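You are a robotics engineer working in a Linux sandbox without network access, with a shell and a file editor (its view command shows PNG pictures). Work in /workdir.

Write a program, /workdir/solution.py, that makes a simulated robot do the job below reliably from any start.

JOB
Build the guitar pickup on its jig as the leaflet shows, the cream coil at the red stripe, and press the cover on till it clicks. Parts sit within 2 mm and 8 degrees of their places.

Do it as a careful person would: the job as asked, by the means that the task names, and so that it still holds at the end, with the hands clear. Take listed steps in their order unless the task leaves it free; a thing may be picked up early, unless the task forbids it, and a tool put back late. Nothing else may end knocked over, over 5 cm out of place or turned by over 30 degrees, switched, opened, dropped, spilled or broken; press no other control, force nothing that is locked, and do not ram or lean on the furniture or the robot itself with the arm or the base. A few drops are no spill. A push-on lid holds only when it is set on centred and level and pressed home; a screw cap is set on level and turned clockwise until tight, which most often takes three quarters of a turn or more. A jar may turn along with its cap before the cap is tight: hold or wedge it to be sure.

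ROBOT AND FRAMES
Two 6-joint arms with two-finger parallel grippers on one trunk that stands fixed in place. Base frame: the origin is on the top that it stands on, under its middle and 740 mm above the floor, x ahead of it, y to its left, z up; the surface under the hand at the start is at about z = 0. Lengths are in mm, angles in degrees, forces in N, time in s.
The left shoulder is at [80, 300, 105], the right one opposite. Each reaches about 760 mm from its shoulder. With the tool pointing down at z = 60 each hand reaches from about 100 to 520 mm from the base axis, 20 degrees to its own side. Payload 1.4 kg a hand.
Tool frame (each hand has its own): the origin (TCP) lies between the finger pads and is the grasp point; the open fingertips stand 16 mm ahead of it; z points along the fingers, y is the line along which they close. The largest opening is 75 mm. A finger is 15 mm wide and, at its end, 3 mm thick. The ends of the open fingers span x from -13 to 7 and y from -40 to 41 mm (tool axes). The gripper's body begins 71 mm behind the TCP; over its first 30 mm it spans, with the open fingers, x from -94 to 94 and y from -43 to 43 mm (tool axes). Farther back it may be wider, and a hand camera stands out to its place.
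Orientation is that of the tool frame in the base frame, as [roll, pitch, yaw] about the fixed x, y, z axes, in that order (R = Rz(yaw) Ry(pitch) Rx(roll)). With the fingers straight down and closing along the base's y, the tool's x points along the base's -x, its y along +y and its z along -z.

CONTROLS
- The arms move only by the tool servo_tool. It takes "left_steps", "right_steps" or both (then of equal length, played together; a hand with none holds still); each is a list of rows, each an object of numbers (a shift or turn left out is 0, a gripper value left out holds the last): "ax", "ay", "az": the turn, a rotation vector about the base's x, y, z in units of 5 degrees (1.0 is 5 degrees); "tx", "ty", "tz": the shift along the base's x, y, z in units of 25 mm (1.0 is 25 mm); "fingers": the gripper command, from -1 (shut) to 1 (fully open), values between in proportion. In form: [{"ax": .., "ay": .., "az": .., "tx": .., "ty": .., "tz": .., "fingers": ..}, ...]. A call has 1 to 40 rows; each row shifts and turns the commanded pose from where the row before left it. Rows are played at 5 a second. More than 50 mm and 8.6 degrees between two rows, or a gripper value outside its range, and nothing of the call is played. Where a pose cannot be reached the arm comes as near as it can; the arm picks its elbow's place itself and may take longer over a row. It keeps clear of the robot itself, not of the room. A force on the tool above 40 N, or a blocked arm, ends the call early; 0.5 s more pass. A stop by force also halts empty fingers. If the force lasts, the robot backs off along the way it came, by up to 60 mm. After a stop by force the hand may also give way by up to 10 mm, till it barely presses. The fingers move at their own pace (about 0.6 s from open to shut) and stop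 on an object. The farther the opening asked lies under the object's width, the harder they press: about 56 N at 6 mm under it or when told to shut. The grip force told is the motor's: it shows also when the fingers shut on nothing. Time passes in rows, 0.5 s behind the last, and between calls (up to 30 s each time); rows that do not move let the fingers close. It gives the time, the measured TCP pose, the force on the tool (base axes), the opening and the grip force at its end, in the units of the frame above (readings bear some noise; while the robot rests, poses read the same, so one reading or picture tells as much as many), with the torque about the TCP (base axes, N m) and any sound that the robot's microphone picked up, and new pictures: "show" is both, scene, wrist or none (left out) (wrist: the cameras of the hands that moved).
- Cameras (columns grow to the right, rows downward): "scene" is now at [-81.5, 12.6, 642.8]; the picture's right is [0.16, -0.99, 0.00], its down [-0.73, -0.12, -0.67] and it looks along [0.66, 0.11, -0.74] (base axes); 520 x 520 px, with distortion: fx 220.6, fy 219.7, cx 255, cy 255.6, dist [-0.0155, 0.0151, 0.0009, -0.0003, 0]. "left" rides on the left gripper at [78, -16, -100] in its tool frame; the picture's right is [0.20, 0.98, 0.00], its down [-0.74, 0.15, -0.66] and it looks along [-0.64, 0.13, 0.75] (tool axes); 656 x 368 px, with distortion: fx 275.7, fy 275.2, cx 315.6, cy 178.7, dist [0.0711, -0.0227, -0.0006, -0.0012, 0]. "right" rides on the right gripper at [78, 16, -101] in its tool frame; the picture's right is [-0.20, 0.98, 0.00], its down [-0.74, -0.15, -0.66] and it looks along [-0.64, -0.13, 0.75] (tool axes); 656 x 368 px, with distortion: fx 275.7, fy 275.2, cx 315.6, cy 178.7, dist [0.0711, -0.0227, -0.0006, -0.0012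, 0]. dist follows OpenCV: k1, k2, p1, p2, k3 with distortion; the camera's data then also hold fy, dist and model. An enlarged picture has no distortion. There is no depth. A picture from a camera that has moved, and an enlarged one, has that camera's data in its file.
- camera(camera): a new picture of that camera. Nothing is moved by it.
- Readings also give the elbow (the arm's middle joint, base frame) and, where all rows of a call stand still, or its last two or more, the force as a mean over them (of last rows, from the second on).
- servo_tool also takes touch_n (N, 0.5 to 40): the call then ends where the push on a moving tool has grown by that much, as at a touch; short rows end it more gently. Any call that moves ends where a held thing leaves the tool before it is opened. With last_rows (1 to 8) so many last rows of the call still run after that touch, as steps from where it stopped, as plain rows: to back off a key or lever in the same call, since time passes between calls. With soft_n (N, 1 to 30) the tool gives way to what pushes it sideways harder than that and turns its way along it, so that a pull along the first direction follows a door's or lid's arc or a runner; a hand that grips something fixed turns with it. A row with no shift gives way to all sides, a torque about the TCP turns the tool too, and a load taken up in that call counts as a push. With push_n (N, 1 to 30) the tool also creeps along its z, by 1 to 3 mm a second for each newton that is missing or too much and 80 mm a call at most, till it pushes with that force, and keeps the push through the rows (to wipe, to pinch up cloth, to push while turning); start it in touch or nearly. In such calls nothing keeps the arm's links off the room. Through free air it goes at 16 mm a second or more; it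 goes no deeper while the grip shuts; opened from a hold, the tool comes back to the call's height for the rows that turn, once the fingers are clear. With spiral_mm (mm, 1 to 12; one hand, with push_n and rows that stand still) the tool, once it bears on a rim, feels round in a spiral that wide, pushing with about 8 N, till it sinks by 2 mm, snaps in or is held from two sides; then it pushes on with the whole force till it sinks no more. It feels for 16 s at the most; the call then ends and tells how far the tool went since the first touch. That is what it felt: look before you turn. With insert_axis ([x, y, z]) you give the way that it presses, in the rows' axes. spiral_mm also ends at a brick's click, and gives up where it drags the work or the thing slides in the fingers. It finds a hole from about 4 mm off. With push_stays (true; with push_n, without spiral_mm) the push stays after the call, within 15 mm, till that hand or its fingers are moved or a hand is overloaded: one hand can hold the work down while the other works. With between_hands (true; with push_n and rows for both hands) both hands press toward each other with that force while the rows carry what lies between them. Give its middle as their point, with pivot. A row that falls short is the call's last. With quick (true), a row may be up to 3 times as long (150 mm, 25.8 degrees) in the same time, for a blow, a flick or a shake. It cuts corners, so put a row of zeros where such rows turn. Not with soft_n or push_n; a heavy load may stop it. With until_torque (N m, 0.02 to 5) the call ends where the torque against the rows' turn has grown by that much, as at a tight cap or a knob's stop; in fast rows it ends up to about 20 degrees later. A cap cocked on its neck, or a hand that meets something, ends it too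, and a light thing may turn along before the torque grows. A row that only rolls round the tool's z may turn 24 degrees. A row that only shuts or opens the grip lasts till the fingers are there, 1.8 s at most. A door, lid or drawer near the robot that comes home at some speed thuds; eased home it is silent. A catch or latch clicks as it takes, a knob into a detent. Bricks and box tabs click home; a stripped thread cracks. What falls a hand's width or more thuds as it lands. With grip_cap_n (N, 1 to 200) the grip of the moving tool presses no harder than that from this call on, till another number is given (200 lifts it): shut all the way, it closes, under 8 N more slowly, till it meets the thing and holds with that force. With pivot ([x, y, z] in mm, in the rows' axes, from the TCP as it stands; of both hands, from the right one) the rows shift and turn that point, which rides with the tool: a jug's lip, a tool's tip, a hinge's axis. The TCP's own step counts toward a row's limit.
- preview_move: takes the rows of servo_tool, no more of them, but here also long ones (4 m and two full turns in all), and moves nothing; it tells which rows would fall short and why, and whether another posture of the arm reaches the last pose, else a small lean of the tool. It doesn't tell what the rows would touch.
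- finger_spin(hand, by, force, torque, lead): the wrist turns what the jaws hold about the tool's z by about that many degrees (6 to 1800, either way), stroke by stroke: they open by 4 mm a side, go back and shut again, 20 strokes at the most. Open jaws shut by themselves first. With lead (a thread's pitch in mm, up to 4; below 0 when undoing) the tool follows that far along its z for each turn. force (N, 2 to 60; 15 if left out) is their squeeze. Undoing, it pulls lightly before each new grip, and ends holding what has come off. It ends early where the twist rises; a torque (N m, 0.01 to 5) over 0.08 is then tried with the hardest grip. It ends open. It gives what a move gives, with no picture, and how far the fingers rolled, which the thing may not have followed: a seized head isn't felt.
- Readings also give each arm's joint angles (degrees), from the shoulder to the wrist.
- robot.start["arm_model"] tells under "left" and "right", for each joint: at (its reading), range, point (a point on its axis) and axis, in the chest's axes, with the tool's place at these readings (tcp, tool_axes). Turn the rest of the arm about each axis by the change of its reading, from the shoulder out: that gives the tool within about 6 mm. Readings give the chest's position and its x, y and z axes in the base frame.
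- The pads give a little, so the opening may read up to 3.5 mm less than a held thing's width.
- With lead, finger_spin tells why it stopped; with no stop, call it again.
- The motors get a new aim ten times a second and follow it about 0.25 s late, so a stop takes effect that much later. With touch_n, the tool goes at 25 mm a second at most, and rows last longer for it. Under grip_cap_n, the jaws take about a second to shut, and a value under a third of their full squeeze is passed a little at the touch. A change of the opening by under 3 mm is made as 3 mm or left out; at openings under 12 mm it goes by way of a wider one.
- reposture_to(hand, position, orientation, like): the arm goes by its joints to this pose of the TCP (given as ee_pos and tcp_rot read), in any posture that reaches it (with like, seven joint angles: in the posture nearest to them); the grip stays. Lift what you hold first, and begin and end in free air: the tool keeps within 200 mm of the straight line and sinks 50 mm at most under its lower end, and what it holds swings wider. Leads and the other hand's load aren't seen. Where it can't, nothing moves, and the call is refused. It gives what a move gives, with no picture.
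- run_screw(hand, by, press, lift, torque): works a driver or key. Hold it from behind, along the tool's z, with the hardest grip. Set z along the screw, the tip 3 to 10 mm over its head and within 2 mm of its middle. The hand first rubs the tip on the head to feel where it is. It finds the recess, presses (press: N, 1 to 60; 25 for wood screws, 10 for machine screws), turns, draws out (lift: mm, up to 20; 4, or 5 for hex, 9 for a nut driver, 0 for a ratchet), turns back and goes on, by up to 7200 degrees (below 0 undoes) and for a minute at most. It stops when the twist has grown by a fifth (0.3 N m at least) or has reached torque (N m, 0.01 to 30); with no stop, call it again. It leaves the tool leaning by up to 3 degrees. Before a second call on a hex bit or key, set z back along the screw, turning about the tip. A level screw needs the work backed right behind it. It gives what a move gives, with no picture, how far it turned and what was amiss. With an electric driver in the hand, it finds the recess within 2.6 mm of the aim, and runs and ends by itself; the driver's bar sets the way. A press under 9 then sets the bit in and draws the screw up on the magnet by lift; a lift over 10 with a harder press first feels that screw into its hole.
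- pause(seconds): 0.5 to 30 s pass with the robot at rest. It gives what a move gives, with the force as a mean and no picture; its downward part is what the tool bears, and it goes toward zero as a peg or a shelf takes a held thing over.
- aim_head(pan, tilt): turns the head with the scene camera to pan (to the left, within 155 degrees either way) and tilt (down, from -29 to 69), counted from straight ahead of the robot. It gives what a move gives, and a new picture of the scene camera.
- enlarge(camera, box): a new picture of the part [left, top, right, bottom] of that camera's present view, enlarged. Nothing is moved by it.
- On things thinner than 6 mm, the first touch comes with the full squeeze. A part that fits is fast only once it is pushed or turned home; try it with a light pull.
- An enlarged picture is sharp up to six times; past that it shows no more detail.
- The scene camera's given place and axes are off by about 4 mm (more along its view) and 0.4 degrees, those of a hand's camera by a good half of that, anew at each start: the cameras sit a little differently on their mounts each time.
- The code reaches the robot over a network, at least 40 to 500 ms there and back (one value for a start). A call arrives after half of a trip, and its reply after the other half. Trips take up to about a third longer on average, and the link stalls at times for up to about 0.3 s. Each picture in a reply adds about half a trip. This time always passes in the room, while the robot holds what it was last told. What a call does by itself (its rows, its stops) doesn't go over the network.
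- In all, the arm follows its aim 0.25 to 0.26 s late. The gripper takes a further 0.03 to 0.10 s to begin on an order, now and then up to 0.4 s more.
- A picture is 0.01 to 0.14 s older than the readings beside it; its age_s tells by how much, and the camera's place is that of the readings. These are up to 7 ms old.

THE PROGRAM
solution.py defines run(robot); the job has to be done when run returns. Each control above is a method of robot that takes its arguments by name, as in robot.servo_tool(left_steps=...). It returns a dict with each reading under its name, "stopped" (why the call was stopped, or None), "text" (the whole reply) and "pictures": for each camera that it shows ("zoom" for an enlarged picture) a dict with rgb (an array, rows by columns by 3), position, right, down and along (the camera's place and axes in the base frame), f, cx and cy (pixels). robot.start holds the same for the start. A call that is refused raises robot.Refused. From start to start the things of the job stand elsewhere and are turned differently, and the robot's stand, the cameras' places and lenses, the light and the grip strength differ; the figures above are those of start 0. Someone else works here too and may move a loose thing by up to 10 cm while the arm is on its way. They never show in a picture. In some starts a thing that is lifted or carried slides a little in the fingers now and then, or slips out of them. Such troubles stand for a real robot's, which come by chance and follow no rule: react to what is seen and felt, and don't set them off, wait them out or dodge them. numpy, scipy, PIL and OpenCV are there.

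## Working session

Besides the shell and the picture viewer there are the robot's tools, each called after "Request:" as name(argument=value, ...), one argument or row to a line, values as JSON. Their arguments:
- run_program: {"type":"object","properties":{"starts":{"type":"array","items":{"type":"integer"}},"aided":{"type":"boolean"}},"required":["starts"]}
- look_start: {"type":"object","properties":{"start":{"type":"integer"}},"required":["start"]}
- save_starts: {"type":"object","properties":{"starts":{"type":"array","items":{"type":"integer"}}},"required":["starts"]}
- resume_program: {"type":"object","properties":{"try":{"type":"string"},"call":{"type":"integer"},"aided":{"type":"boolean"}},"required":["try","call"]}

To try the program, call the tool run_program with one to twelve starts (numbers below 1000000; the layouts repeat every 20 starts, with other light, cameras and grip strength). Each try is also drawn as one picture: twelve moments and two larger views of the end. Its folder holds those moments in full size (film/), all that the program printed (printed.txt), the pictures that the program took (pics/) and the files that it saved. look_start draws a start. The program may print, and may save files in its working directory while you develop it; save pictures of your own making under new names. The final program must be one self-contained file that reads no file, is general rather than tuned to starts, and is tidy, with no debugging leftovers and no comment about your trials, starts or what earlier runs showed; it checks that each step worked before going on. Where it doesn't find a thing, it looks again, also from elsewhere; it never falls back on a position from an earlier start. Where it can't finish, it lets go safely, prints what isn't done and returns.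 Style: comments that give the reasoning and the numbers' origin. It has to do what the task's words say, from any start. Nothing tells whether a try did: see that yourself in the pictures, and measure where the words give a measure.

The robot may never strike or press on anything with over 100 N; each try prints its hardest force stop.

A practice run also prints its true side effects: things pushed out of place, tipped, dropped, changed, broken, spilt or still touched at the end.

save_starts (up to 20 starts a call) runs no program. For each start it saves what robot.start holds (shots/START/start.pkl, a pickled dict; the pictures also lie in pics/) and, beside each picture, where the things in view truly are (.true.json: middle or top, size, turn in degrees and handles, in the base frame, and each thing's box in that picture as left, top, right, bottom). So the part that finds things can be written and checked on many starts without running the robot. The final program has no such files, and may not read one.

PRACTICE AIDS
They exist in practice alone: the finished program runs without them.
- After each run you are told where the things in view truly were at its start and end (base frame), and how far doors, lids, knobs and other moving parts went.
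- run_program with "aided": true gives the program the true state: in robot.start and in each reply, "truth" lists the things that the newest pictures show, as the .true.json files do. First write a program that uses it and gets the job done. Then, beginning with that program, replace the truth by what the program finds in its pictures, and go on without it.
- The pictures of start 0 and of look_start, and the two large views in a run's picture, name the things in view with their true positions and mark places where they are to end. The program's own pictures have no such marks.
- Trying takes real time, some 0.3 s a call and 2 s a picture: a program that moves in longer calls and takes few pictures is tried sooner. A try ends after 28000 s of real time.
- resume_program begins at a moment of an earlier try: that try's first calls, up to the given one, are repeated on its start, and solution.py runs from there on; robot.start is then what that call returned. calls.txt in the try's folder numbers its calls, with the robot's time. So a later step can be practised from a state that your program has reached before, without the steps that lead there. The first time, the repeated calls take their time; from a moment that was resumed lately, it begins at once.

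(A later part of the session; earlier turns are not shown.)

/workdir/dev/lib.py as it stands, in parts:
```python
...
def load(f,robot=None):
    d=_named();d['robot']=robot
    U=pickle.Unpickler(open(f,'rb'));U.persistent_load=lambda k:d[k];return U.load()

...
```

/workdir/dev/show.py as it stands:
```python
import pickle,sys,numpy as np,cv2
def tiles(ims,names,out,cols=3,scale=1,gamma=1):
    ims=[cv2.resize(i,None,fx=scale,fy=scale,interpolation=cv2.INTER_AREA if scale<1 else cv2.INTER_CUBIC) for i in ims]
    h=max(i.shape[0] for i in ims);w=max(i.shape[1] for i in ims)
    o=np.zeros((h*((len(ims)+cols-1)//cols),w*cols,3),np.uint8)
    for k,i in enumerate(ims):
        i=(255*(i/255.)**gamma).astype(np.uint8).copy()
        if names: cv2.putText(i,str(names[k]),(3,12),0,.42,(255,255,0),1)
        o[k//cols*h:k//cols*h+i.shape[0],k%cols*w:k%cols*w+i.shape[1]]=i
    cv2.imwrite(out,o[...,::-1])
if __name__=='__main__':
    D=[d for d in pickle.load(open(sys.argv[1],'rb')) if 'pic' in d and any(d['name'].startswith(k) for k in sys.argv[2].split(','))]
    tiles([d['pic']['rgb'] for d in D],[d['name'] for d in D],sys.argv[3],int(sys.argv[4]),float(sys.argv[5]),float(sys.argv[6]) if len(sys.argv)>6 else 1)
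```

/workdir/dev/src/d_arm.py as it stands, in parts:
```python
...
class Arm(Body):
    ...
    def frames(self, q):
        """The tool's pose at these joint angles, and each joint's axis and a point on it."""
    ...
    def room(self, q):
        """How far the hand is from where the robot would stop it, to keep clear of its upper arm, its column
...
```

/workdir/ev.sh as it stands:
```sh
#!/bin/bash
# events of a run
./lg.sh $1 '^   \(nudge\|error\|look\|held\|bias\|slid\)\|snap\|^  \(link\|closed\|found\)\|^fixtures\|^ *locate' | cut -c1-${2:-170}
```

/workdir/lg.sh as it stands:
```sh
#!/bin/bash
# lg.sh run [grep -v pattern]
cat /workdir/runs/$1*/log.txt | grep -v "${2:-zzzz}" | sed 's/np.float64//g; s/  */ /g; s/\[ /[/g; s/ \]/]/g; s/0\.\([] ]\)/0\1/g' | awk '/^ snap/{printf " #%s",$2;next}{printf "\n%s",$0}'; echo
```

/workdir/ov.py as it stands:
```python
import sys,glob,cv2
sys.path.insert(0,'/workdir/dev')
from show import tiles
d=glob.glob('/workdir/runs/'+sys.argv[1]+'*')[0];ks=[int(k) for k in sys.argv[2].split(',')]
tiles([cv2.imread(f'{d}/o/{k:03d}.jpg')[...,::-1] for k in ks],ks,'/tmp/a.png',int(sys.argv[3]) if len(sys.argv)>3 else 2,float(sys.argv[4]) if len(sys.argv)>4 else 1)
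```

```bash
cd /workdir; ./ev.sh 030_start3 150 | awk '/== 5 /{p=1} p' | head -90
```

```text
== 5 black coil try 0 call 162 t 259.8 cpu 35
grip bobbin [192.28 127.01 8.66] [-0 1. 0] True right cost 2.2 66.7 73.7 tool [-0.05 -1. 0 0.57 -0.03 -0.82]
TROUBLE the hand does not come over the part call 205
== 5 black coil try 1 call 205 t 306.4 cpu 38
MAP bob0.80 co 0.79 pog0.81 pog0.77 pog0.72 pog0.70 pos0.63 pog0.62 pos0.60 pos0.59 pos0.58 pos0.58 pos0.56 pog0.56 pos0.42
grip bobbin [192.32 127.15 8.65] [-0 1. 0] True left cost 2.9 66.7 73.7 tool [0.05 1. -0 -0.57 0.03 -0.82]
AGAIN
AGAIN
AGAIN
TROUBLE the fingers do not come down round the part call 279
== 5 black coil try 2 call 279 t 427.1 cpu 49
MAP bob0.80 co 0.79 pog0.81 pog0.77 pog0.73 pog0.71 pos0.63 pog0.62 pos0.59 pos0.59 pos0.58 pos0.58 pos0.56 pog0.55 pos0.42
grip bobbin [192.41 127.15 8.69] [-0 1. -0] True right cost 2.2 66.7 73.7 tool [-0.05 -1. 0 0.57 -0.03 -0.82]
TROUBLE the hand does not come over the part call 336
== 5 black coil try 3 call 336 t 499.6 cpu 63
STOPPED None 75.1 [3.0, -4.9, 1.7] [2.92 2.18 -5.14 5.04 3.58 4.49] t: 508.5
left_ee_pos: [122.1, 519.7, 146.4]
left_tcp_rot: [-179.0, 0.4, -106.2]
left_force: [0.2, 0.3, 0.0]
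left_moment: [-0.02, 0.04, 0.02]
left_grip_width: 74.8
left_finger_force: 0.0
left_joint angles: [-74.8, -0.2, 0.0, 99.9, 80.0, 89.0, -1.0]
left_elbow: [64.9, 317.9, 368.9]
right_ee_pos: [177.
TROUBLE the arm has not followed call 338
== 5 black coil try 4 call 338 t 509.5 cpu 63
MAP bob0.81 co 0.79 pog0.81 pog0.77 pog0.72 pog0.71 pos0.63 pog0.62 pos0.59 pos0.59 pos0.59 pos0.58 pos0.57 pog0.56 pos0.42
grip bobbin [192.42 127.14 8.68] [-0 1. -0] True left cost 2.9 66.7 73.7 tool [0.05 1. -0 -0.58 0.03 -0.82]
AGAIN
TROUBLE the fingers have not closed on the part call 384
== 5 black coil try 5 call 384 t 578.3 cpu 73
MAP boc0.46 co 0.79 pog0.81 pog0.77 pog0.72 pog0.69 pos0.63 pog0.62 pos0.59 pos0.59 pos0.58 pos0.58 pos0.57 pog0.55 pos0.41
SEARCH 0
MAP boc0.46 co 0.79 pog0.81 pog0.78 pog0.72 pog0.69 pos0.63 pog0.62 pos0.59 pos0.59 pos0.59 pos0.58 pos0.57 pog0.55 pos0.42 pos0.36
SEARCH 1
SWEEP [301.33 136.26 15.] []
SWEEP [201.33 136.26 15.] []
SWEEP [301.33 36.26 15.] []
SWEEP [301.33 236.26 15.] [('cream', array([269.49, 231.57, 20.66]), (0.46))]
SWEEP [401.33 136.26 15.] []
SWEEP [201.33 36.26 15.] []
SWEEP [201.33 236.26 15.] []
SWEEP [401.33 36.26 15.] []
SWEEP [401.33 236.26 15.] []
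SEARCH 2
MAP boc0.46 boc0.38 co 0.79 pog0.81 pog0.78 pog0.73 pog0.70 pos0.63 pog0.62 pos0.60 pos0.60 pos0.58 pos0.58 pos0.56 pog0.55 pos0.42 pos0.36
grip bobbin [329. 40.95 20.64] [0 1. -0] False left cost 0.5 11.04 18.04 tool [0.01 1. 0 0 0 -1.]
 revised False [0 0 0 0 0 0] []
== 5 black coil try 6 call 452 t 692.5 cpu 115
SEARCH 3
SWEEP [306.08 -69.08 15.] []
SWEEP [206.08 -69.08 15.] []
SWEEP [306.08 30.92 15.] []
SWEEP [406.08 -69.08 15.] []
SWEEP [306.08 -169.08 15.] []
SWEEP [206.08 -169.08 15.] []
SWEEP [206.08 30.92 15.] []
SWEEP [406.08 -169.08 15.] []
SWEEP [406.08 30.92 15.] []
SWEEP [301.33 336.26 15.] []
SWEEP [101.33 136.26 15.] []
SWEEP [301.33 -63.74 15.] []
SWEEP [501.33 136.26 15.] []
SWEEP [201.33 336.26 15.] []
SWEEP [401.33 336.26 15.] [('cream', array([365.58, 293.46, 8.66]), (0.46))]
SWEEP [101.33 236.26 15.] [('black', array([84.83, 340.16, 8.7]), (0.58))]
TROUBLE no grip takes the black coil call 509
== 5 black coil try 7 call 509 t 856.9 cpu 138
FOLDED 1
MAP boc0.46 co 0.79 pog0.81 pog0.78 pog0.73 pog0.69 pos0.63 pog0.62 pos0.59 pos0.59 pos0.58 pos0.58 pos0.56 pog0.55 pos0.41 pos0.36
SEARCH 3
SWEEP [306.08 -69.08 15.] []
SWEEP [206.08 -69.08 15.] []
SWEEP [306.08 30.92 15.] []
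SWEEP [406.08 -69.08 15.] []
SWEEP [306.08 -169.08 15.] []
SWEEP [206.08 -169.08 15.] []
SWEEP [206.08 30.92 15.] []
SWEEP [406.08 -169.08 15.] []
SWEEP [406.08 30.92 15.] []
SWEEP [301.33 336.26 15.] []
SWEEP [101.33 136.26 15.] []
SWEEP [301.33 -63.74 15.] []
SWEEP [501.33 136.26 15.] []
SWEEP [201.33 336.26 15.] []
SWEEP [401.33 336.26 15.] [('cream', array([356.02, 324.67, 8.64]), (0.46))]
SWEEP [101.33 236.26 15.] [('black', array([88.5 , 393.37, 8.67]), (0.63))]
grip bobbin [88.5 393.37 8.67] [0 1. -0] False left cost 3.8 11.04 18.04 tool [-1. 0.09 0 -0.04 -0.5 -0.87]
FOLDED 1
```

```bash
cd /workdir; ./ev.sh 030_start16 150 | awk '/== 5 /{p=1} p' | head -30;  ./ev.sh 030_start2 150 | awk '/== 5 /{p=1} p' | head -70
```

```text
== 5 black coil try 0 call 154 t 285.0 cpu 36
grip bobbin [162.23 192.69 8.64] [-0 1. 0] True right cost 2.2 66.7 73.7 tool [0.19 -0.98 0 0.56 0.11 -0.82]
STOPPED None 74.8 [1.2, -2.2, 1.3] [3.4 -2.55 -1.8 6.73 -1.16 4.01] t: 308.1
left_ee_pos: [117.2, 518.3, 151.1]
left_tcp_rot: [-178.9, -0.6, -101.5]
left_force: [0.5, -1.8, -1.4]
left_moment: [0.02, 0.08, 0.04]
left_grip_width: 75.0
left_finger_force: 0.0
left_joint angles: [-76.5, 0.1, 0.0, 98.6, 81.8, 88.8, 2.0]
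left_elbow: [64.9, 319.9, 368.9]
right_ee_pos: [130.
TROUBLE the arm has not followed call 161
== 5 black coil try 1 call 161 t 309.2 cpu 37
FOLDED 1
STOPPED None 74.8 [-0.3, 1.6, 1.2] [113.01 -0.38 -0.5 0.24 10.71 -29.66] t: 314.1
left_ee_pos: [117.3, 518.4, 151.1]
left_tcp_rot: [-178.8, -0.6, -101.5]
left_force: [-0.4, -2.3, -0.5]
left_moment: [0.02, 0.05, 0.06]
left_grip_width: 75.0
left_finger_force: 0.1
left_joint angles: [-76.5, 0.2, 0.0, 98.6, 81.8, 88.8, 2.0]
left_elbow: [64.9, 319.9, 368.9]
right_ee_pos: [86.
TROUBLE the arm has not followed call 163
== 5 black coil try 2 call 163 t 315.2 cpu 37
STOPPED None 74.8 [-0.7, 0.6, -0.6] [172.29 -0.41 -0.47 0.18 10.63 -29.08] t: 316.8
left_ee_pos: [117.3, 518.4, 151.1]
left_tcp_rot: [-178.8, -0.6, -101.5]
== 5 black coil try 0 call 177 t 304.6 cpu 47
grip bobbin [154.75 322.23 8.67] [-0 1. 0] True left cost 4.6 66.7 73.7 tool [0.12 0.99 -0 -0.57 0.07 -0.82]
TROUBLE the fingers have not closed on the part call 197
== 5 black coil try 1 call 197 t 340.0 cpu 49
MAP bob0.46 co 0.74 pog0.83 pog0.80 pog0.79 pog0.76 pos0.75 pog0.69 pog0.67 pos0.66 pos0.61 pos0.56 pos0.55 pos0.49 pos0.39 pos0.38
grip bobbin [141.77 337.78 8.63] [-0 1. 0] True left cost 3.9 66.7 73.7 tool [-0.24 0.97 -0 -0.56 -0.14 -0.82]
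TROUBLE the fingers have not closed on the part call 223
== 5 black coil try 2 call 223 t 382.8 cpu 60
MAP co 0.74 pog0.83 pog0.79 pog0.79 pog0.75 pos0.74 pos0.68 pog0.68 pog0.66 pos0.60 pos0.57 pos0.54 pos0.49 pos0.39 pos0.37
SEARCH 0
MAP co 0.74 pog0.83 pog0.79 pog0.79 pog0.76 pos0.74 pos0.69 pog0.69 pog0.66 pos0.60 pos0.57 pos0.56 pos0.51 pos0.38 pos0.38
SEARCH 1
SWEEP [257.17 278.49 15.] []
SWEEP [157.17 278.49 15.] [('black', array([111.72, 311.94, 8.67]), (0.51))]
TROUBLE no grip takes the black coil call 258
== 5 black coil try 3 call 258 t 430.5 cpu 87
MAP co 0.74 pog0.83 pog0.79 pog0.79 pog0.76 pos0.74 pog0.68 pog0.67 pos0.67 pos0.60 pos0.57 pos0.55 pos0.49 pos0.39 pos0.37
SEARCH 1
SWEEP [257.17 278.49 15.] []
SWEEP [157.17 278.49 15.] [('black', array([108.69, 307.19, 8.67]), (0.57))]
TROUBLE no grip takes the black coil call 279
== 5 black coil try 4 call 279 t 470.1 cpu 105
MAP co 0.74 pog0.83 pog0.79 pog0.79 pog0.76 pos0.74 pos0.70 pog0.69 pog0.66 pos0.60 pos0.55 pos0.55 pos0.50 pos0.38 pos0.37
SEARCH 1
SWEEP [257.17 278.49 15.] []
SWEEP [157.17 278.49 15.] [('black', array([112.36, 312.72, 8.66]), (0.54))]
TROUBLE no grip takes the black coil call 300
== 5 black coil try 5 call 300 t 508.8 cpu 122
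MAP co 0.74 pog0.83 pog0.79 pog0.79 pog0.77 pos0.74 pos0.69 pog0.68 pog0.66 pos0.61 pos0.56 pos0.55 pos0.49 pos0.39 pos0.38
SEARCH 1
SWEEP [257.17 278.49 15.] []
SWEEP [157.17 278.49 15.] [('black', array([111.74, 311.99, 8.65]), (0.55))]
TROUBLE no grip takes the black coil call 321
== 5 black coil try 6 call 321 t 548.5 cpu 141
MAP co 0.74 pog0.83 pog0.79 pog0.79 pog0.77 pos0.75 pog0.68 pog0.67 pos0.66 pos0.60 pos0.57 pos0.56 pos0.49 pos0.38 pos0.38
SEARCH 1
SWEEP [257.17 278.49 15.] []
SWEEP [157.17 278.49 15.] [('black', array([110.4 , 310.13, 8.66]), (0.53))]
TROUBLE no grip takes the black coil call 342
== 5 black coil try 7 call 342 t 587.1 cpu 159
MAP co 0.74 pog0.83 pog0.80 pog0.79 pog0.76 pos0.74 pog0.68 pos0.67 pog0.66 pos0.61 pos0.55 pos0.55 pos0.50 pos0.39 pos0.38
SEARCH 1
SWEEP [257.17 278.49 15.] []
SWEEP [157.17 278.49 15.] [('black', array([115.46, 317.61, 8.66]), (0.58))]
TROUBLE no grip takes the black coil call 363
== 5 black coil try 8 call 363 t 625.6 cpu 173
MAP co 0.74 pog0.83 pog0.80 pog0.79 pog0.76 pos0.75 pog0.68 pos0.67 pog0.66 pos0.61 pos0.56 pos0.55 pos0.48 pos0.39 pos0.38
SEARCH 1
SWEEP [257.17 278.49 15.] []
SWEEP [157.17 278.49 15.] [('black', array([111.4 , 311.42, 8.66]), (0.54))]
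TROUBLE no grip takes the black coil call 384
== 5 black coil try 9 call 384 t 662.2 cpu 192
MAP co 0.74 pog0.83 pog0.80 pog0.79 pog0.76 pos0.74 pog0.68 pos0.67 pog0.66 pos0.61 pos0.55 pos0.53 pos0.49 pos0.39 pos0.38
SEARCH 1
SWEEP [257.17 278.49 15.] []
SWEEP [157.17 278.49 15.] [('black', array([115.15, 318.34, 8.66]), (0.5))]
TROUBLE no grip takes the black coil call 405
== 5 black coil try 10 call 405 t 701.4 cpu 207
MAP co 0.74 pog0.83 pog0.80 pog0.80 pog0.76 pos0.74 pog0.68 pos0.67 pog0.66 pos0.60 pos0.56 pos0.56 pos0.49 pos0.38 pos0.37
SEARCH 1
SWEEP [257.17 278.49 15.] []
SWEEP [157.17 278.49 15.] [('black', array([111.59, 311.62, 8.66]), (0.54))]
TROUBLE no grip takes the black coil call 426
== 5 black coil try 11 call 426 t 736.7 cpu 222
MAP co 0.74 pog0.83 pog0.79 pog0.79 pog0.76 pos0.74 pog0.68 pos0.68 pog0.67 pos0.61 pos0.55 pos0.55 pos0.49 pos0.39 pos0.38
SEARCH 1
SWEEP [257.17 278.49 15.] []
SWEEP [157.17 278.49 15.] [('black', array([112.65, 313.35, 8.68]), (0.58))]
TROUBLE no grip takes the black coil call 447
== 5 black coil try 12 call 447 t 774.7 cpu 240
```

```bash
cd /workdir; grep -A14 -m3 STOPPED runs/030_start16/log.txt | grep -v '^left' | cut -c1-200 | head -24; sed -n '158,166p' runs/030_start16/calls.txt | cut -c1-250; ./lg.sh 030_start3 'bias' | awk '/== 5 black coil try 0/{p=1} /== 5 black coil try 2/{p=0} p' | cut -c1-150 | awk 'NR<32 || (NR>88 && NR<135)'
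```

```text
STOPPED None 74.8 [1.2, -2.2, 1.3] [ 3.4  -2.55 -1.8   6.73 -1.16  4.01] t: 308.1
right_ee_pos: [130.
TROUBLE the arm has not followed call 161
== 5 black coil try 1 call 161 t 309.2 cpu 37
FOLDED 1
STOPPED None 74.8 [-0.3, 1.6, 1.2] [113.01  -0.38  -0.5    0.24  10.71 -29.66] t: 314.1
right_ee_pos: [86.
TROUBLE the arm has not followed call 163
== 5 black coil try 2 call 163 t 315.2 cpu 37
STOPPED None 74.8 [-0.7, 0.6, -0.6] [172.29  -0.41  -0.47   0.18  10.63 -29.08] t: 316.8
right_ee_pos: [86.
TROUBLE the arm has not followed call 165
== 5 black coil try 3 call 165 t 317.8 cpu 37
STOPPED None 74.8 [0.0, 0.1, 0.2] [172.4   -0.33  -0.6    0.28  10.65 -28.77] t: 319.4
158 305.3 s enlarge
159 306.0 s enlarge
160 308.1 s servo_tool
161 309.2 s reposture_to
162 314.1 s servo_tool
163 315.2 s reposture_to
164 316.8 s servo_tool
165 317.8 s reposture_to
166 319.4 s servo_tool
== 5 black coil try 0 call 162 t 259.8 cpu 35
grip bobbin [192.28 127.01 8.66] [-0 1. 0] True right cost 2.2 66.7 73.7 tool [-0.05 -1. 0 0.57 -0.03 -0.82] #66 #67
 found bobbin [-0.27 -0.18 0.05 0.02 0.01 0.04] 0.95
 error [-0.15 3.17 -0.28 -1.04 0.53] h 64.3 miss 3.53
 nudge [0 7.06 0 -0.88 0 0] got [-0.1 4.47 0.39 -1.25 0.04 -0.13]
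 error [-0.97 0.5 -1.31 -1.02 0.52] h 30.8 miss 1.24
 nudge [0 2.15 0 0 -0.42 0] got [0.07 -0.03 -0.05 0.04 -0.1 -0.03]
 error [-0.26 0.2 -1.3 -1.12 0.43] h 30.9 miss 0.69 #68
 error [-0.28 -0.67 -1.26 -1.16 0.45] h 30.9 miss 0.83
 nudge [0 2.26 0 0 0 0] got [-0.02 -0.15 0.25 -0.15 0.02 -0.04]
 error [-0.44 -0.16 -1.27 -1.15 0.43] h 30.9 miss 0.69
 nudge [0 2.27 0 0 0 0] got [-0 0.02 -0.04 0.01 -0 -0]
 error [-0.44 -0.26 -1.27 -1.15 0.43] h 30.9 miss 0.69
 nudge [0 2.27 0 0 0 0] got [0 0 0 0 0 0]
 error [-0.44 -0.26 -1.27 -1.15 0.43] h 30.9 miss 0.69 #69
 error [-0.3 -0.89 -1.27 -1.17 0.44] h 30.7 miss 1.07
 nudge [0 2.27 0 0.26 0 0] got [-0.02 -0.14 0.23 -0.14 0.02 -0.03]
 error [-0.45 -0.41 -1.29 -1.15 0.43] h 30.8 miss 0.71
 nudge [0 2.25 0 0 0 0] got [0 0 0 0 0 0]
 error [-0.45 -0.41 -1.29 -1.15 0.43] h 30.8 miss 0.71
 nudge [0 2.25 0 0 0 0] got [0 -0 0 -0 0 0]
 error [-0.45 -0.41 -1.29 -1.15 0.43] h 30.8 miss 0.71 #70
 error [-0.31 -1.07 -1.29 -1.17 0.44] h 30.5 miss 1.25
 nudge [0 2.24 0 0.31 0 0] got [-0.02 -0.13 0.21 -0.13 0.02 -0.02]
 error [-0.46 -0.62 -1.31 -1.15 0.43] h 30.6 miss 0.88
 nudge [0 2.22 0 0 0 0] got [0.03 0.03 -0 0 0.1 0.02]
 error [-0.49 -0.61 -1.28 -1.05 0.42] h 30.6 miss 0.89
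 nudge [0 2.22 0 0 0 0] got [0 0 0 0 0 0]
 error [-0.49 -0.61 -1.28 -1.05 0.42] h 30.6 miss 0.89 #71
 error [-0.34 -1.18 -1.26 -1.21 0.43] h 30.4 miss 1.38
 nudge [0 2.22 0 0.34 0 0] got [0.01 -0.09 0.2 -0.12 0.11 0]
 nudge [0 2.52 0 -1.24 0 0] got [-0.06 1.83 -0.05 -0.68 -0.03 -0.02]
 nudge [0 0.85 0 -0.42 0 0] got [-0.02 -0 -0 -0.03 -0.08 -0.01]
 nudge [0 0.85 0 -0.42 0 0] got [0.04 0.09 -0.02 0.06 -0.2 0]
 nudge [0 0.87 0 -0.43 0 0] got [-0.03 0.22 -0.33 0.42 -0.07 -0.03]
 nudge [0 1.06 0 -0.52 0 0] got [-0.09 0.58 -0.51 0.79 -0.4 -0.48]
 nudge [0 1.32 0 -0.65 0 0] got [-0.14 0.49 -0.49 0.75 -0.4 -0.24] #83
 nudge [0 1.77 0 -0.87 0 0] got [-0.1 0.06 -0.07 0.04 0.03 -0.03]
 nudge [0 1.76 0 -0.87 0 0] got [0.02 -0.01 0.01 -0.01 -0.01 0.02]
 nudge [0 1.76 0 -0.87 0 0] got [0.06 0.08 -0.07 0.07 -0.07 0.03]
 nudge [0 1.78 0 -0.88 0 0] got [-0.07 0.12 -0.08 0.15 -0.1 -0.03]
 nudge [0 1.83 0 -0.9 0 0] got [-0.08 0.08 -0 0.03 -0.27 -0.01]
 nudge [0 1.86 0 -0.92 0 0] got [-0.08 0.24 -0.27 0.44 -0.12 -0.18]
 error [0.48 2.12 -0.47 -4.5 -0.59] h 9.4 miss 0.87
AGAIN
 nudge [0 -0.76 0 0.37 0 0] got [0.06 -1.09 1.02 0 0.63 0.45]
 error [3.35 -1.31 -1.28 -4.34 -0.54] h 11.3 miss 4.00
 nudge [0 -1.54 0 0.76 0 0] got [-0.02 -1.91 0.35 0.94 0.41 0.41]
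 error [4.49 -3.24 -1.96 -4.37 -0.67] h 19.3 miss 6.16
 nudge [0 -2.61 1.36 -2.89 -0.11 -0.17] got [0.01 -2.54 1.44 -2.6 -0.1 -0.2]
 error [1.06 -0.75 0.3 -1.26 -0.52] h 18.6 miss 1.47 #84
 error [1.61 -1.39 0.16 -1.07 -0.49] h 18.5 miss 2.37
 nudge [0 0.97 0 -1.13 0 0] got [-0.06 1.05 0.02 -1.22 -0.04 0.01]
 error [-0.34 -0.24 0.68 -0.34 -0.57] h 11.9 miss 0.54 #85
 error [-0.14 -0.26 0.57 -0.23 -0.47] h 11.7 miss 0.40
 nudge [0 2.55 0 -1.26 0 0] got [0 1.96 0.05 -1.05 -0.05 0.02]
 nudge [0 0.57 0 0 0 0] got [0.04 0 -0.03 0.04 0.03 -0.05]
 nudge [0 0.59 0 0 0 0] got [-0.02 0.1 -0.1 0.12 0.01 0.04]
 nudge [0 0.62 0 0 0 0] got [0.01 0.09 -0.04 0.04 -0.05 -0.02]
 nudge [0 0.6 0 0 0 0] got [-0.05 0.2 -0.32 0.45 -0.02 0.03]
 nudge [0 0.81 0 -0.4 0 0] got [0.02 0.13 -0.06 0.1 -0.13 -0.11] #86
 nudge [0 0.83 0 -0.41 0 0] got [0.03 0.04 -0.13 0.06 -0.03 0.04]
 nudge [0 0.91 0 -0.45 0 0] got [0 -0.01 -0.01 0.02 -0 0]
 nudge [0 0.94 0 -0.46 0 0] got [0.01 0.08 -0.05 0.06 -0.05 -0.02]
 nudge [0 0.94 0 -0.46 0 0] got [-0.04 0.27 -0.29 0.38 0.03 -0.06]
 nudge [0 1.04 0 -0.51 0 0] got [-0.09 0.38 -0.37 0.54 -0.33 -0.31]
 nudge [0 1.25 0 -0.62 0 0] got [0.01 0.24 -0.27 0.38 0 -0.02]
 error [0.1 0.63 0.02 -2.51 -0.56] h 6.1 miss 0.42
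AGAIN
 nudge [0 -1.46 0 0.72 0 0] got [0.04 -1.54 1.09 0.68 0.02 0.04]
 error [5.08 -2.43 -0.52 -3.25 -0.55] h 12.0 miss 6.26
 nudge [0 -1.42 0 0.7 0 0] got [-0.04 -1.64 0.03 0.79 -0.04 0.06]
 error [5.09 -2.4 -0.52 -3.27 -0.65] h 19.3 miss 6.26
 nudge [0 -0.94 0 -1.38 0.28 0] got [-0 -1.13 -0.02 -1.25 0.22 0.02]
 error [-0.06 0.19 0.64 -1.14 -0.52] h 19.2 miss 0.52 #87
 error [0.77 -0.03 0.51 -1.13 -0.42] h 19.2 miss 0.88
 nudge [0 1.51 0 -0.75 0 0] got [0.06 1.5 0.14 -0.89 -0.05 0.08]
```

View /workdir/runs/030_start16/film.png

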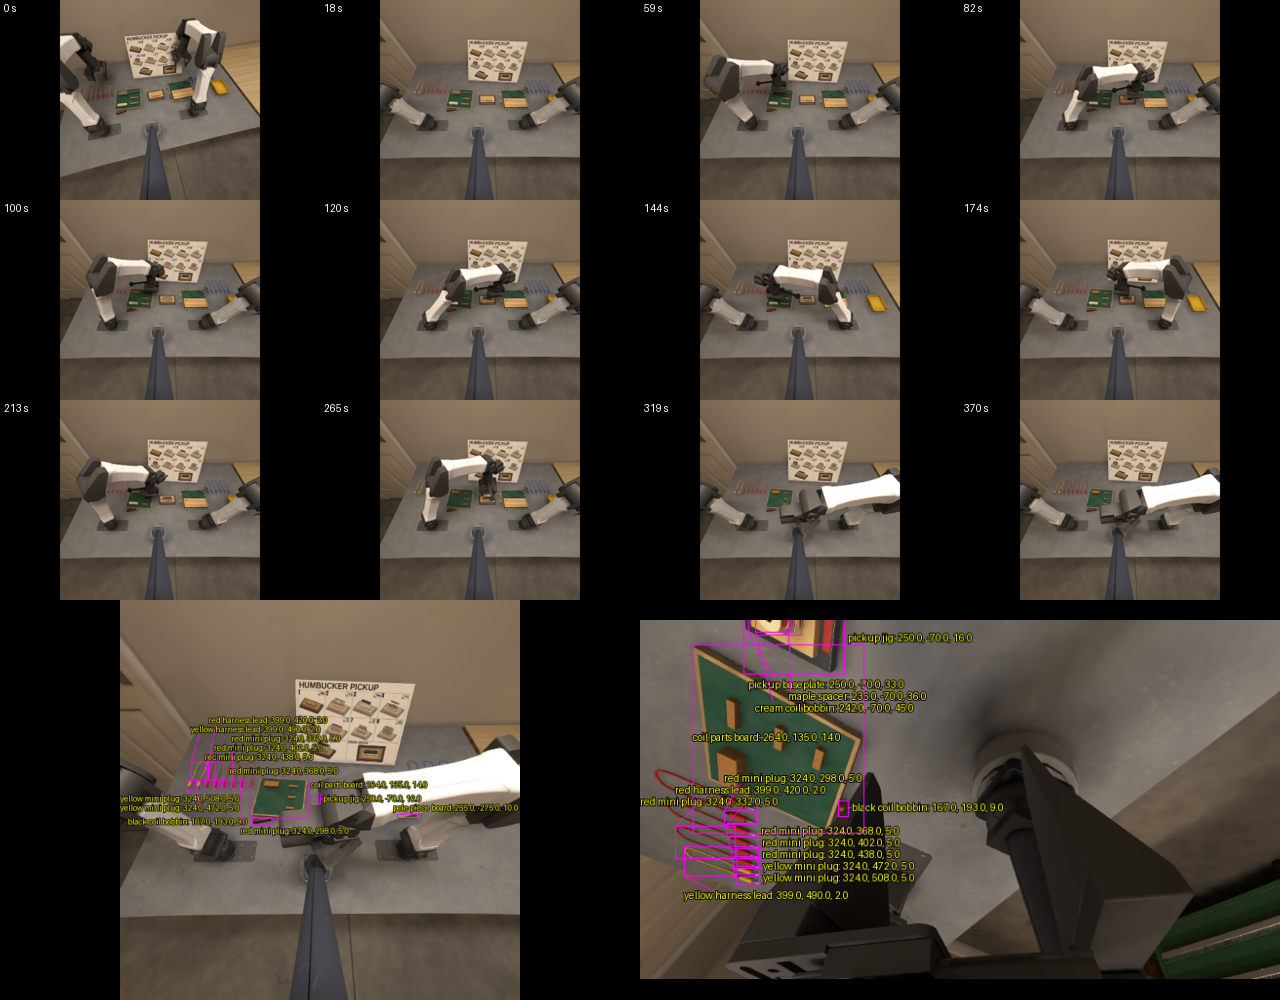

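```bash
cd /workdir; rm -f /tmp/a.png; python3 ov.py 030_start3 82,83,86,87 2 1; python3 - <<'E'
import sys; sys.path.insert(0,'/workdir/dev')
from lib import *
for f in ('030_start16/s5_1','030_start16/s5_2'):
    j=load('/workdir/runs/%s.pkl'%f);a=j.arms[1];T,ax,P=a.frames(a.q);print(a.q,T[:3,3],P,a.room(a.q+a.bias));print(a.limits)
E
```

```text
[ 97.16  45.37  64.11  65.69 124.64 -96.32] [129.6 191.9  80.4] [[  60.   -300.     64.1 ]
 [  57.5  -280.16  105.  ]
 [  34.08  -93.72  290.45]
 [   2.8   155.29  265.38]
 [  -2.93  200.55  194.92]
 [  21.55  166.38  162.65]] 40.4789153395802
[[-148.  173.]
 [ -88.  118.]
 [   2.  175.]
 [ -88.   88.]
 [   2.  178.]
 [-118.  118.]]
[ 96.88  -0.42  97.75  79.9  101.27 -32.65] [ 86.2 -52.1 163.3] [[  60.   -300.     64.1 ]
 [  57.6  -280.14  105.  ]
 [  57.84 -282.06  369.  ]
 [  27.82  -33.24  397.31]
 [  22.62    9.5   325.25]
 [  33.97  -27.22  288.78]] -101.30097752167745
[[-148.  173.]
 [ -88.  118.]
 [   2.  175.]
 [ -88.   88.]
 [   2.  178.]
 [-118.  118.]]
```

View /tmp/a.png

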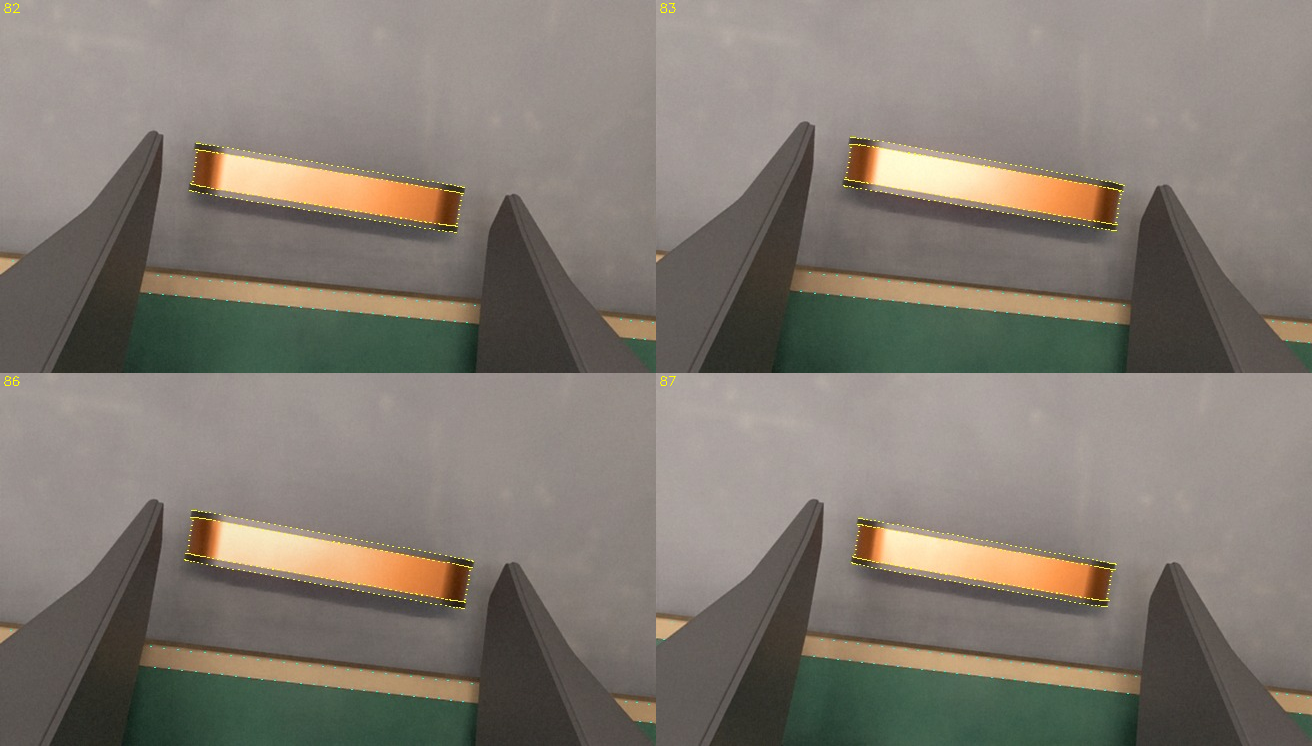

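```bash
cd /workdir; ./ev.sh 030_start19 140 | grep -v '^SWEEP.*\[\]$' | awk '/== 5 /{p=1} p' | sed 's/ cpu [0-9]*//' | head -130
```

```text
== 5 black coil try 0 call 165 t 291.7
grip bobbin [410.39 103.21 8.66] [-0 1. 0] True left cost 2.5 66.7 73.7 tool [0.15 0.99 -0 0.64 -0.1 -0.76]
LENIENT 0.8
NOT IN
NOT IN
NOT IN
TROUBLE the part does not go in call 226
== 5 black coil try 1 call 226 t 396.4
ASIDE [200 -120 8.66] [0 -0.37 0.93]
MAP bob0.81 co 0.84 pog0.78 pog0.74 pog0.72 pog0.71 pos0.65 pos0.63 pos0.63 pos0.62 pog0.62 pos0.59 pog0.56 pos0.47 pos0.42 pos0.37
 PLACED [-0.35 -0.45 -0.06 -0.11 -0.1 0.26] 0.27
grip bobbin [200.88 -121.95 5.56] [0 -0 1.] True right cost 0.0 66.7 73.7 tool [0.04 1. -0 -0 -0 -1.]
 PLACED [-0.47 -0.1 0.37 0.04 -0.31 -0.25] 0.91
== 6 silver pole try 0 call 283 t 495.4
grip pole [213.05 -249.49 9.] [0 0 1.] True right cost 0.5 4.76 11.76 tool [0.26 0.97 0 0.13 -0.04 -0.99]
 revised True [0.01 -0.08 0.01 -0 0.02 -0.25] [('silver', (0.71), np.float32(0.12))]
 SLID
 PLACED [-0.05 0.06 -0.06 -0.21 -0.17 -0] 0.84
 filling 0.12 0.19 0.83
== 7 silver pole try 0 call 316 t 557.4
grip pole [226.75 -326.51 21.] [-0 -0 1.] True right cost 0.0 4.76 11.76 tool [0.26 0.97 -0 -0 -0 -1.]
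 revised True [-0.14 0.01 0.02 0.05 0 -0.47] [('silver', (0.72), np.float32(0.18))]
 PLACED [-0.01 0.01 -0.12 -0.02 -0.03 -0] 0.59
 filling 0.10 0.12 0.57
== 8 silver pole try 0 call 347 t 610.9
grip pole [342.71 -310.53 21.] [-0 0 1.] True right cost 0.0 4.76 11.76 tool [0 1. 0 -0 0 -1.]
 revised True [-0.33 -0.16 0 -0.03 -0.01 0.01] [('gold', (0.83), np.float32(1.25)), ('silver', (0.8), np.float32(0.14)), ('silver', (0.74), 
 PLACED [-0.01 0.03 0.15 -0.09 -0.01 -0] 0.6
 filling 0.10 0.12 0.60
== 9 silver pole try 0 call 372 t 652.0
grip pole [319.35 -308.85 21.01] [-0 0 1.] True right cost 0.0 4.76 11.76 tool [0 1. 0 -0 0 -1.]
 revised True [-0 0.05 -0.01 0 -0.03 0.09] [('silver', (0.78), np.float32(0.14))]
 PLACED [0 -0.08 -0.27 0.27 -0.02 0] 0.67
 filling 0.10 0.12 0.61
== 10 silver pole try 0 call 395 t 691.6
grip pole [215.1 -402.45 9.] [-0 0 1.] True right cost 0.5 4.76 11.76 tool [-0.26 0.97 0 0.13 0.04 -0.99]
 revised True [-0.33 -0.07 -0 0.02 -0.02 -0.25] [('silver', (0.74), np.float32(0.14)), ('gold', (0.61), np.float32(1.21))]
 PLACED [-0.02 0.06 0.14 -0.2 -0.05 -0] 0.81
 filling 0.11 0.16 0.69
== 11 silver pole try 0 call 422 t 740.5
grip pole [375.73 -241.29 21.] [-0 -0 1.] True right cost 0.0 4.76 11.76 tool [-0.26 0.97 0 -0 -0 -1.]
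 revised True [-0.14 -0.24 -0.01 0.1 -0.05 0.1] [('gold', (0.72), np.float32(1.12)), ('gold', (0.68), np.float32(1.21)), ('gold', (0.64), np
 PLACED [0.02 -0.08 -0.23 0.28 0.04 0] 0.64
 filling 0.10 0.12 0.67
== 12 gold pole try 0 call 451 t 786.2
grip pole [365.27 -301.5 21.01] [-0 0 1.] True right cost 0.0 4.76 11.76 tool [-0 1. -0 -0 0 -1.]
 revised True [-0.33 -0.44 -0 0.02 -0.01 -0.79] [('gold', (0.79), np.float32(1.25)), ('gold', (0.71), np.float32(1.21))]
 PLACED [0.01 -0 0.1 -0.01 0.07 -0] 0.83
 filling 0.37 1.47 0.32
== 13 gold pole try 0 call 481 t 832.4
grip pole [396.94 -241.72 8.99] [0 0 1.] True right cost 0.0 4.76 11.76 tool [-0.26 0.97 -0 0 0 -1.]
 revised True [0.21 -0.21 0.01 0.01 -0.01 -0.04] [('gold', (0.73), np.float32(1.12))]
 PLACED [0.04 -0.05 0.16 0.13 0.14 0] 0.8
 filling 0.37 1.39 0.33
== 14 gold pole try 0 call 508 t 876.6
grip pole [377.82 -270.69 21.] [0 0 1.] True right cost 0.0 4.76 11.76 tool [-0 1. -0 0 0 -1.]
 revised True [0.04 -0.1 0.01 0.03 0.04 -0.1] [('gold', (0.71), np.float32(1.21))]
 PLACED [0.02 -0.06 0.05 0.17 0.09 0] 0.76
 filling 0.38 1.38 0.36
== 15 gold pole try 0 call 537 t 922.2
grip pole [346.73 -236.9 21.] [0 0 1.] True right cost 0.0 4.76 11.76 tool [-0.26 0.97 -0 0 0 -1.]
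 revised True [0.12 0.2 0.01 0.05 0.03 -0.01] [('gold', (0.71), np.float32(1.18))]
 PLACED [-0 -0.02 -0.18 0.07 -0.03 0] 0.77
 filling 0.36 1.43 0.28
== 16 gold pole try 0 call 562 t 962.2
grip pole [230.87 -380.49 20.75] [0.15 0.43 0.89] True right cost 0.5 4.76 11.76 tool [-0.22 0.97 0 -0.32 -0.07 -0.94]
 revised True [-0.05 0.76 0.06 -4.7 -2.26 0.94] [('gold', (0.57), np.float32(1.21))]
HEARD heard: thud
TROUBLE the fingers have not closed on the part call 572
== 16 gold pole try 1 call 572 t 984.6
FIXTURE MOVED [1.45 -0.09 0 0 -0 0.49]
MAP co 0.81 pog0.62 pos0.37
NO GRIP; inspecting [236.25 -211.34 2.38]
 revised True [-0.11 -0.04 0.01 -0.02 -0 -1.5] [('gold', (0.62), np.float32(1.29))]
== 16 gold pole try 2 call 588 t 1011.3
grip pole [236.14 -211.38 2.38] [-0 1. 0] True right cost 3.2 4.76 11.76 tool [-0.96 -0.27 -0 0.15 -0.55 -0.82]
 revised True [0 0.02 -0 -0 0 0.11] [('gold', (0.55), np.float32(1.29))]
FOLDED 0.3
 PLACED [-0 0.01 -0.02 -0.01 -0.04 0] 0.87
 filling 0.25 0.94 0.63
== 17 gold pole try 0 call 625 t 1082.3
NO GRIP; inspecting [471.83 -226.05 2.38]
 revised False [0 0 0 0 0 0] []
== 17 gold pole try 1 call 628 t 1087.4
SEARCH 0
MAP co 0.80 pos0.37
NO GRIP; inspecting [472.31 -245.16 2.38]
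 revised False [0 0 0 0 0 0] []
== 17 gold pole try 2 call 644 t 1112.7
SEARCH 1
SEARCH 2
WATCHDOG WATCHDOG 672 calls 1500 s t = self.choose(seat)
 ~~~~~~~~~~~^^^^^^
 File "/workdir/dev/src/i_job.py", line 506, in choose
 parts = self.table.intruders()[:1] or self.source(seat)
 ~~~~~~~~~~~^^^^^^
 File "/workdir/dev/src/i_job.py", line 493, in source
 self.survey(seat.kind if seat.searches > 1 else None)
 ~~~~~~~~~~~^^^^^^^^^^^^^^^^^^^^^^^^^^^^^^^^^^^^^^^^^^
 File "/workdir/dev/src/i_job.py", line 83, in survey
 wide = View(self.robot.aim_head(pan=pan, tilt=tilt)["pictures"]["scene"])
 ~~~~~~~~~~~~~~~~~~~^^^^^^^^^^^^^^^^^^^^
 File "/workdir/dev/lib.py", line 51, in f
 if s.n>1800 or time.time()-s.t0>LIMIT: raise Watchdog('WATCHDOG %d calls %d s'%(s.n,time.time()-s.t0))
 ^^^^^^^^^^^^^^^^^^^^^^^^^^^^^^^^^^^^^^^^^^^^^^^^^^^^^^^^^^^^^^^
lib.Watchdog: WATCHDOG 672 calls 1500 s
```

```bash
cd /workdir; ./lg.sh 030_start19 'bias' | awk '/== 16 gold pole try 0/{p=1} /== 16 gold pole try 1/{p=0} p' | cut -c1-150; ./lg.sh 030_start19 | awk '/== 16 gold pole try 0/{p=1} /== 16 gold pole try 1/{p=0} p' | grep -o '#[0-9]*' | tr -d '#' | tr '\n' ','
```

```text
== 16 gold pole try 0 call 562 t 962.2 cpu 94
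grip pole [230.87 -380.49 20.75] [0.15 0.43 0.89] True right cost 0.5 4.76 11.76 tool [-0.22 0.97 0 -0.32 -0.07 -0.94] #255 #256
 revised True [-0.05 0.76 0.06 -4.7 -2.26 0.94] [('gold', (0.57), np.float32(1.21))] #257
 error [-30.24 -10.71 -5.68 -9.05 2.98] h 52.6 miss 35.67
 nudge [0 -8.48 15.31 -11.8 4.71 -0.73] got [0.09 -8.44 15.61 -11.83 4.58 -1.13]
 error [2.78 -1. -0.51 -1.3 0.25] h 22.8 miss 3.29
 nudge [0 2.07 0 -1.46 0.18 0] got [-0.04 2.01 0.05 -1.56 0.05 -0.01]
 error [-0.18 -0.24 -0.31 -0.24 0.26] h 14.4 miss 0.36 #258
 error [0.48 -0.36 -0.53 0.19 0.23] h 13.1 miss 0.68
 nudge [0 3.72 0 -1.33 0 0] got [0.02 3.99 0.06 -1.25 0.02 0.13] #259
 error [0.4 -0.59 0.13 0.45 0.15] h -0.1 miss 0.29
 closed 0.0 4.76
HEARD heard: thud
TROUBLE the fingers have not closed on the part call 572
255,256,257,258,259,
```

```bash
cd /workdir; rm -f /tmp/a.png; python3 ov.py 030_start19 256,257,258,259 2 1; sed -n '570,574p' runs/030_start19/calls.txt
```

```text
570 980.9 s enlarge
571 982.9 s servo_tool
572 984.6 s servo_tool
573 989.6 s servo_tool
574 991.0 s aim_head
```

View /tmp/a.png

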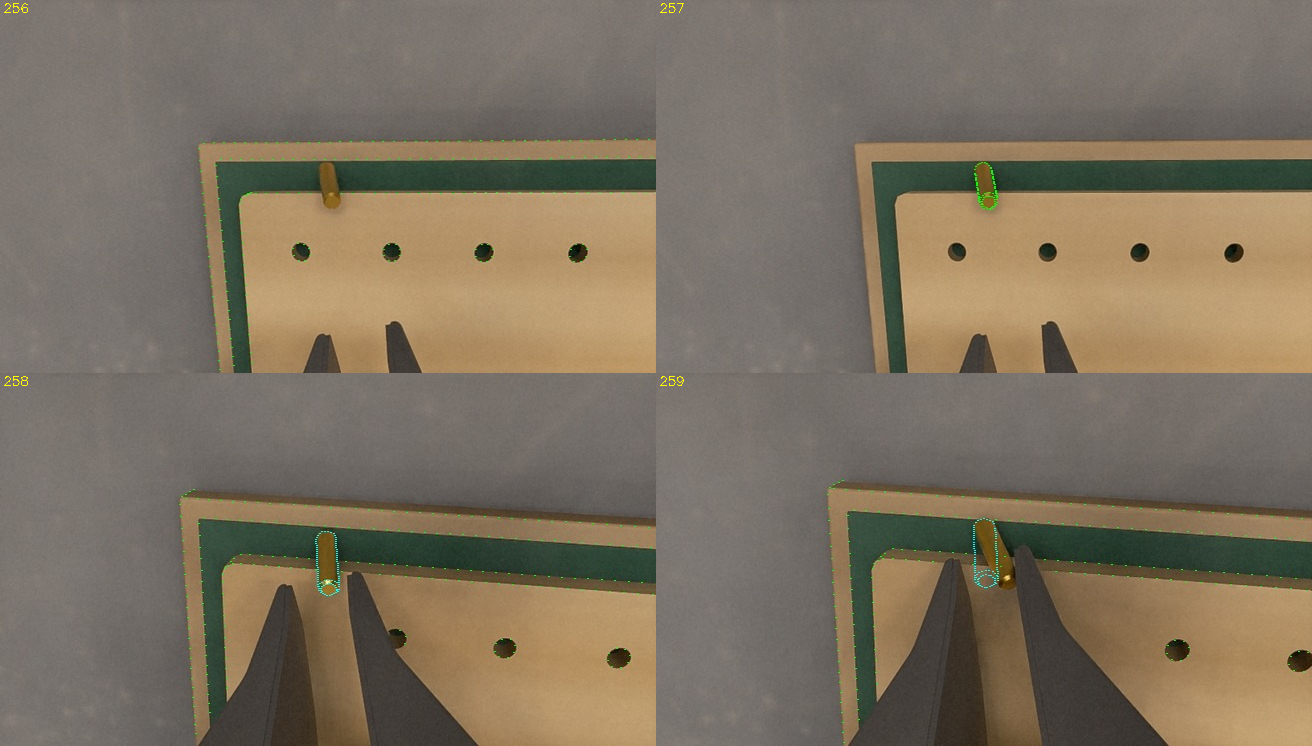

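```bash
cd /workdir; python3 - <<'E'
import re,glob
for f in sorted(glob.glob('runs/030*/log.txt')+glob.glob('runs/028*/log.txt')):
    out=[];cur=None
    for l in open(f):
        if l.startswith('grip '): cur=[] if 'pole' in l else None; col=''
        if cur is None: continue
        if 'revised' in l: col=(re.findall("'(s|g)",l)+['?'])[0];cur=[]
        m=re.search(r'look 280.* pole ([0-9.]+)/(\d+)',l)
        if m: cur.append(m.group(1)[1:]+'/'+m.group(2))
        if l.startswith('  closed'): out.append(col+' '.join(cur[-2:])+('' if float(l.split()[1])>1 else ' FAIL'));cur=None
    if out: print(f[5:16],' | '.join(out))
E
grep -c . runs/030*/bands.txt; grep -h 'SLID\|TROUBLE\|NOT IN\|AGAIN\|LENIENT\|REPLAN\|FIXTURE\|POOR\|STOPPED' runs/030_start[18]/log.txt | cut -c1-100
```

```text
028_start0/ s.89/71 .82/71 | s.79/64 .71/65 | s.88/66 .91/66 | g.78/70 .76/70 | s.86/71 .77/70
028_start4/ s.69/70 .80/71 | s.84/70 .81/70 | s.80/71 .88/70 | s.86/70 .83/68 | g.82/68 .76/66 | s.88/70 .82/70 | s.62/71 .70/71 | s.49/71 .73/71 | s.68/71 .80/70 | s.67/71 .71/70 | s.53/71 .69/70 | s.60/71 .70/71 | s.55/71 .72/70 | s.59/71 .69/70 | s.62/71 .77/71 | s.56/71 .66/70 | s.54/71 .68/71
028_start6/ s.76/71 .77/71 | s.85/71 .85/71 | g.73/61 .69/60 | s.67/63 .78/63 | s.82/70 .87/70
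030_start1/ g.84/70 .81/70 | s.74/70 .81/70 | s.65/70 .85/70 | s.89/68 .88/66 | s.52/58 .48/58 | g.81/71 .82/71 | g.77/71 .75/71 | g.81/71 .83/71 | g.79/71 .82/71 | g.80/71 .81/71 | g.83/70 .84/70 | g.87/68 .92/68
030_start19 s.89/67 .88/67 | s.91/71 .85/71 | g.84/71 .88/71 | s.89/71 .85/71 | s.88/67 .90/67 | g.90/70 .87/70 | g.79/71 .84/70 | g.69/70 .80/68 | g.83/71 .83/70 | g.88/71 .87/71 | g.77/66 .33/66 FAIL | g.69/58 .69/58
030_start8/ g.76/71 .75/71 | g.85/70 .84/70 | s.85/71 .84/71 | s.85/70 .80/70 | s.73/71 .78/71 | g.86/70 .83/70 | g.71/70 .63/71 | g.80/70 .77/70 | g.84/71 .81/71 | g.79/70 .74/70 | g.73/61 .69/59 | g.66/55 .83/54
runs/030_start1/bands.txt:228
runs/030_start16/bands.txt:56
runs/030_start19/bands.txt:239
runs/030_start2/bands.txt:69
runs/030_start3/bands.txt:190
runs/030_start8/bands.txt:274
NOT IN
NOT IN
NOT IN
TROUBLE the part does not go in call 158
STOPPED None 43.9 [-0.5, 0.2, 7.7] [ 0.38  0.97  3.76 -5.24  0.29  0.42] t: 835.4
TROUBLE the arm has not followed call 626
TROUBLE this is the other coil call 165
   SLID
TROUBLE the part is not to be seen in its place call 547
AGAIN
TROUBLE the part is not to be seen in its place call 661
STOPPED None 44.5 [0.0, -0.5, 19.8] [  0.52  -3.47   9.93 -10.13   0.57   0.76] t: 970.9
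TROUBLE the arm has not followed call 720
```

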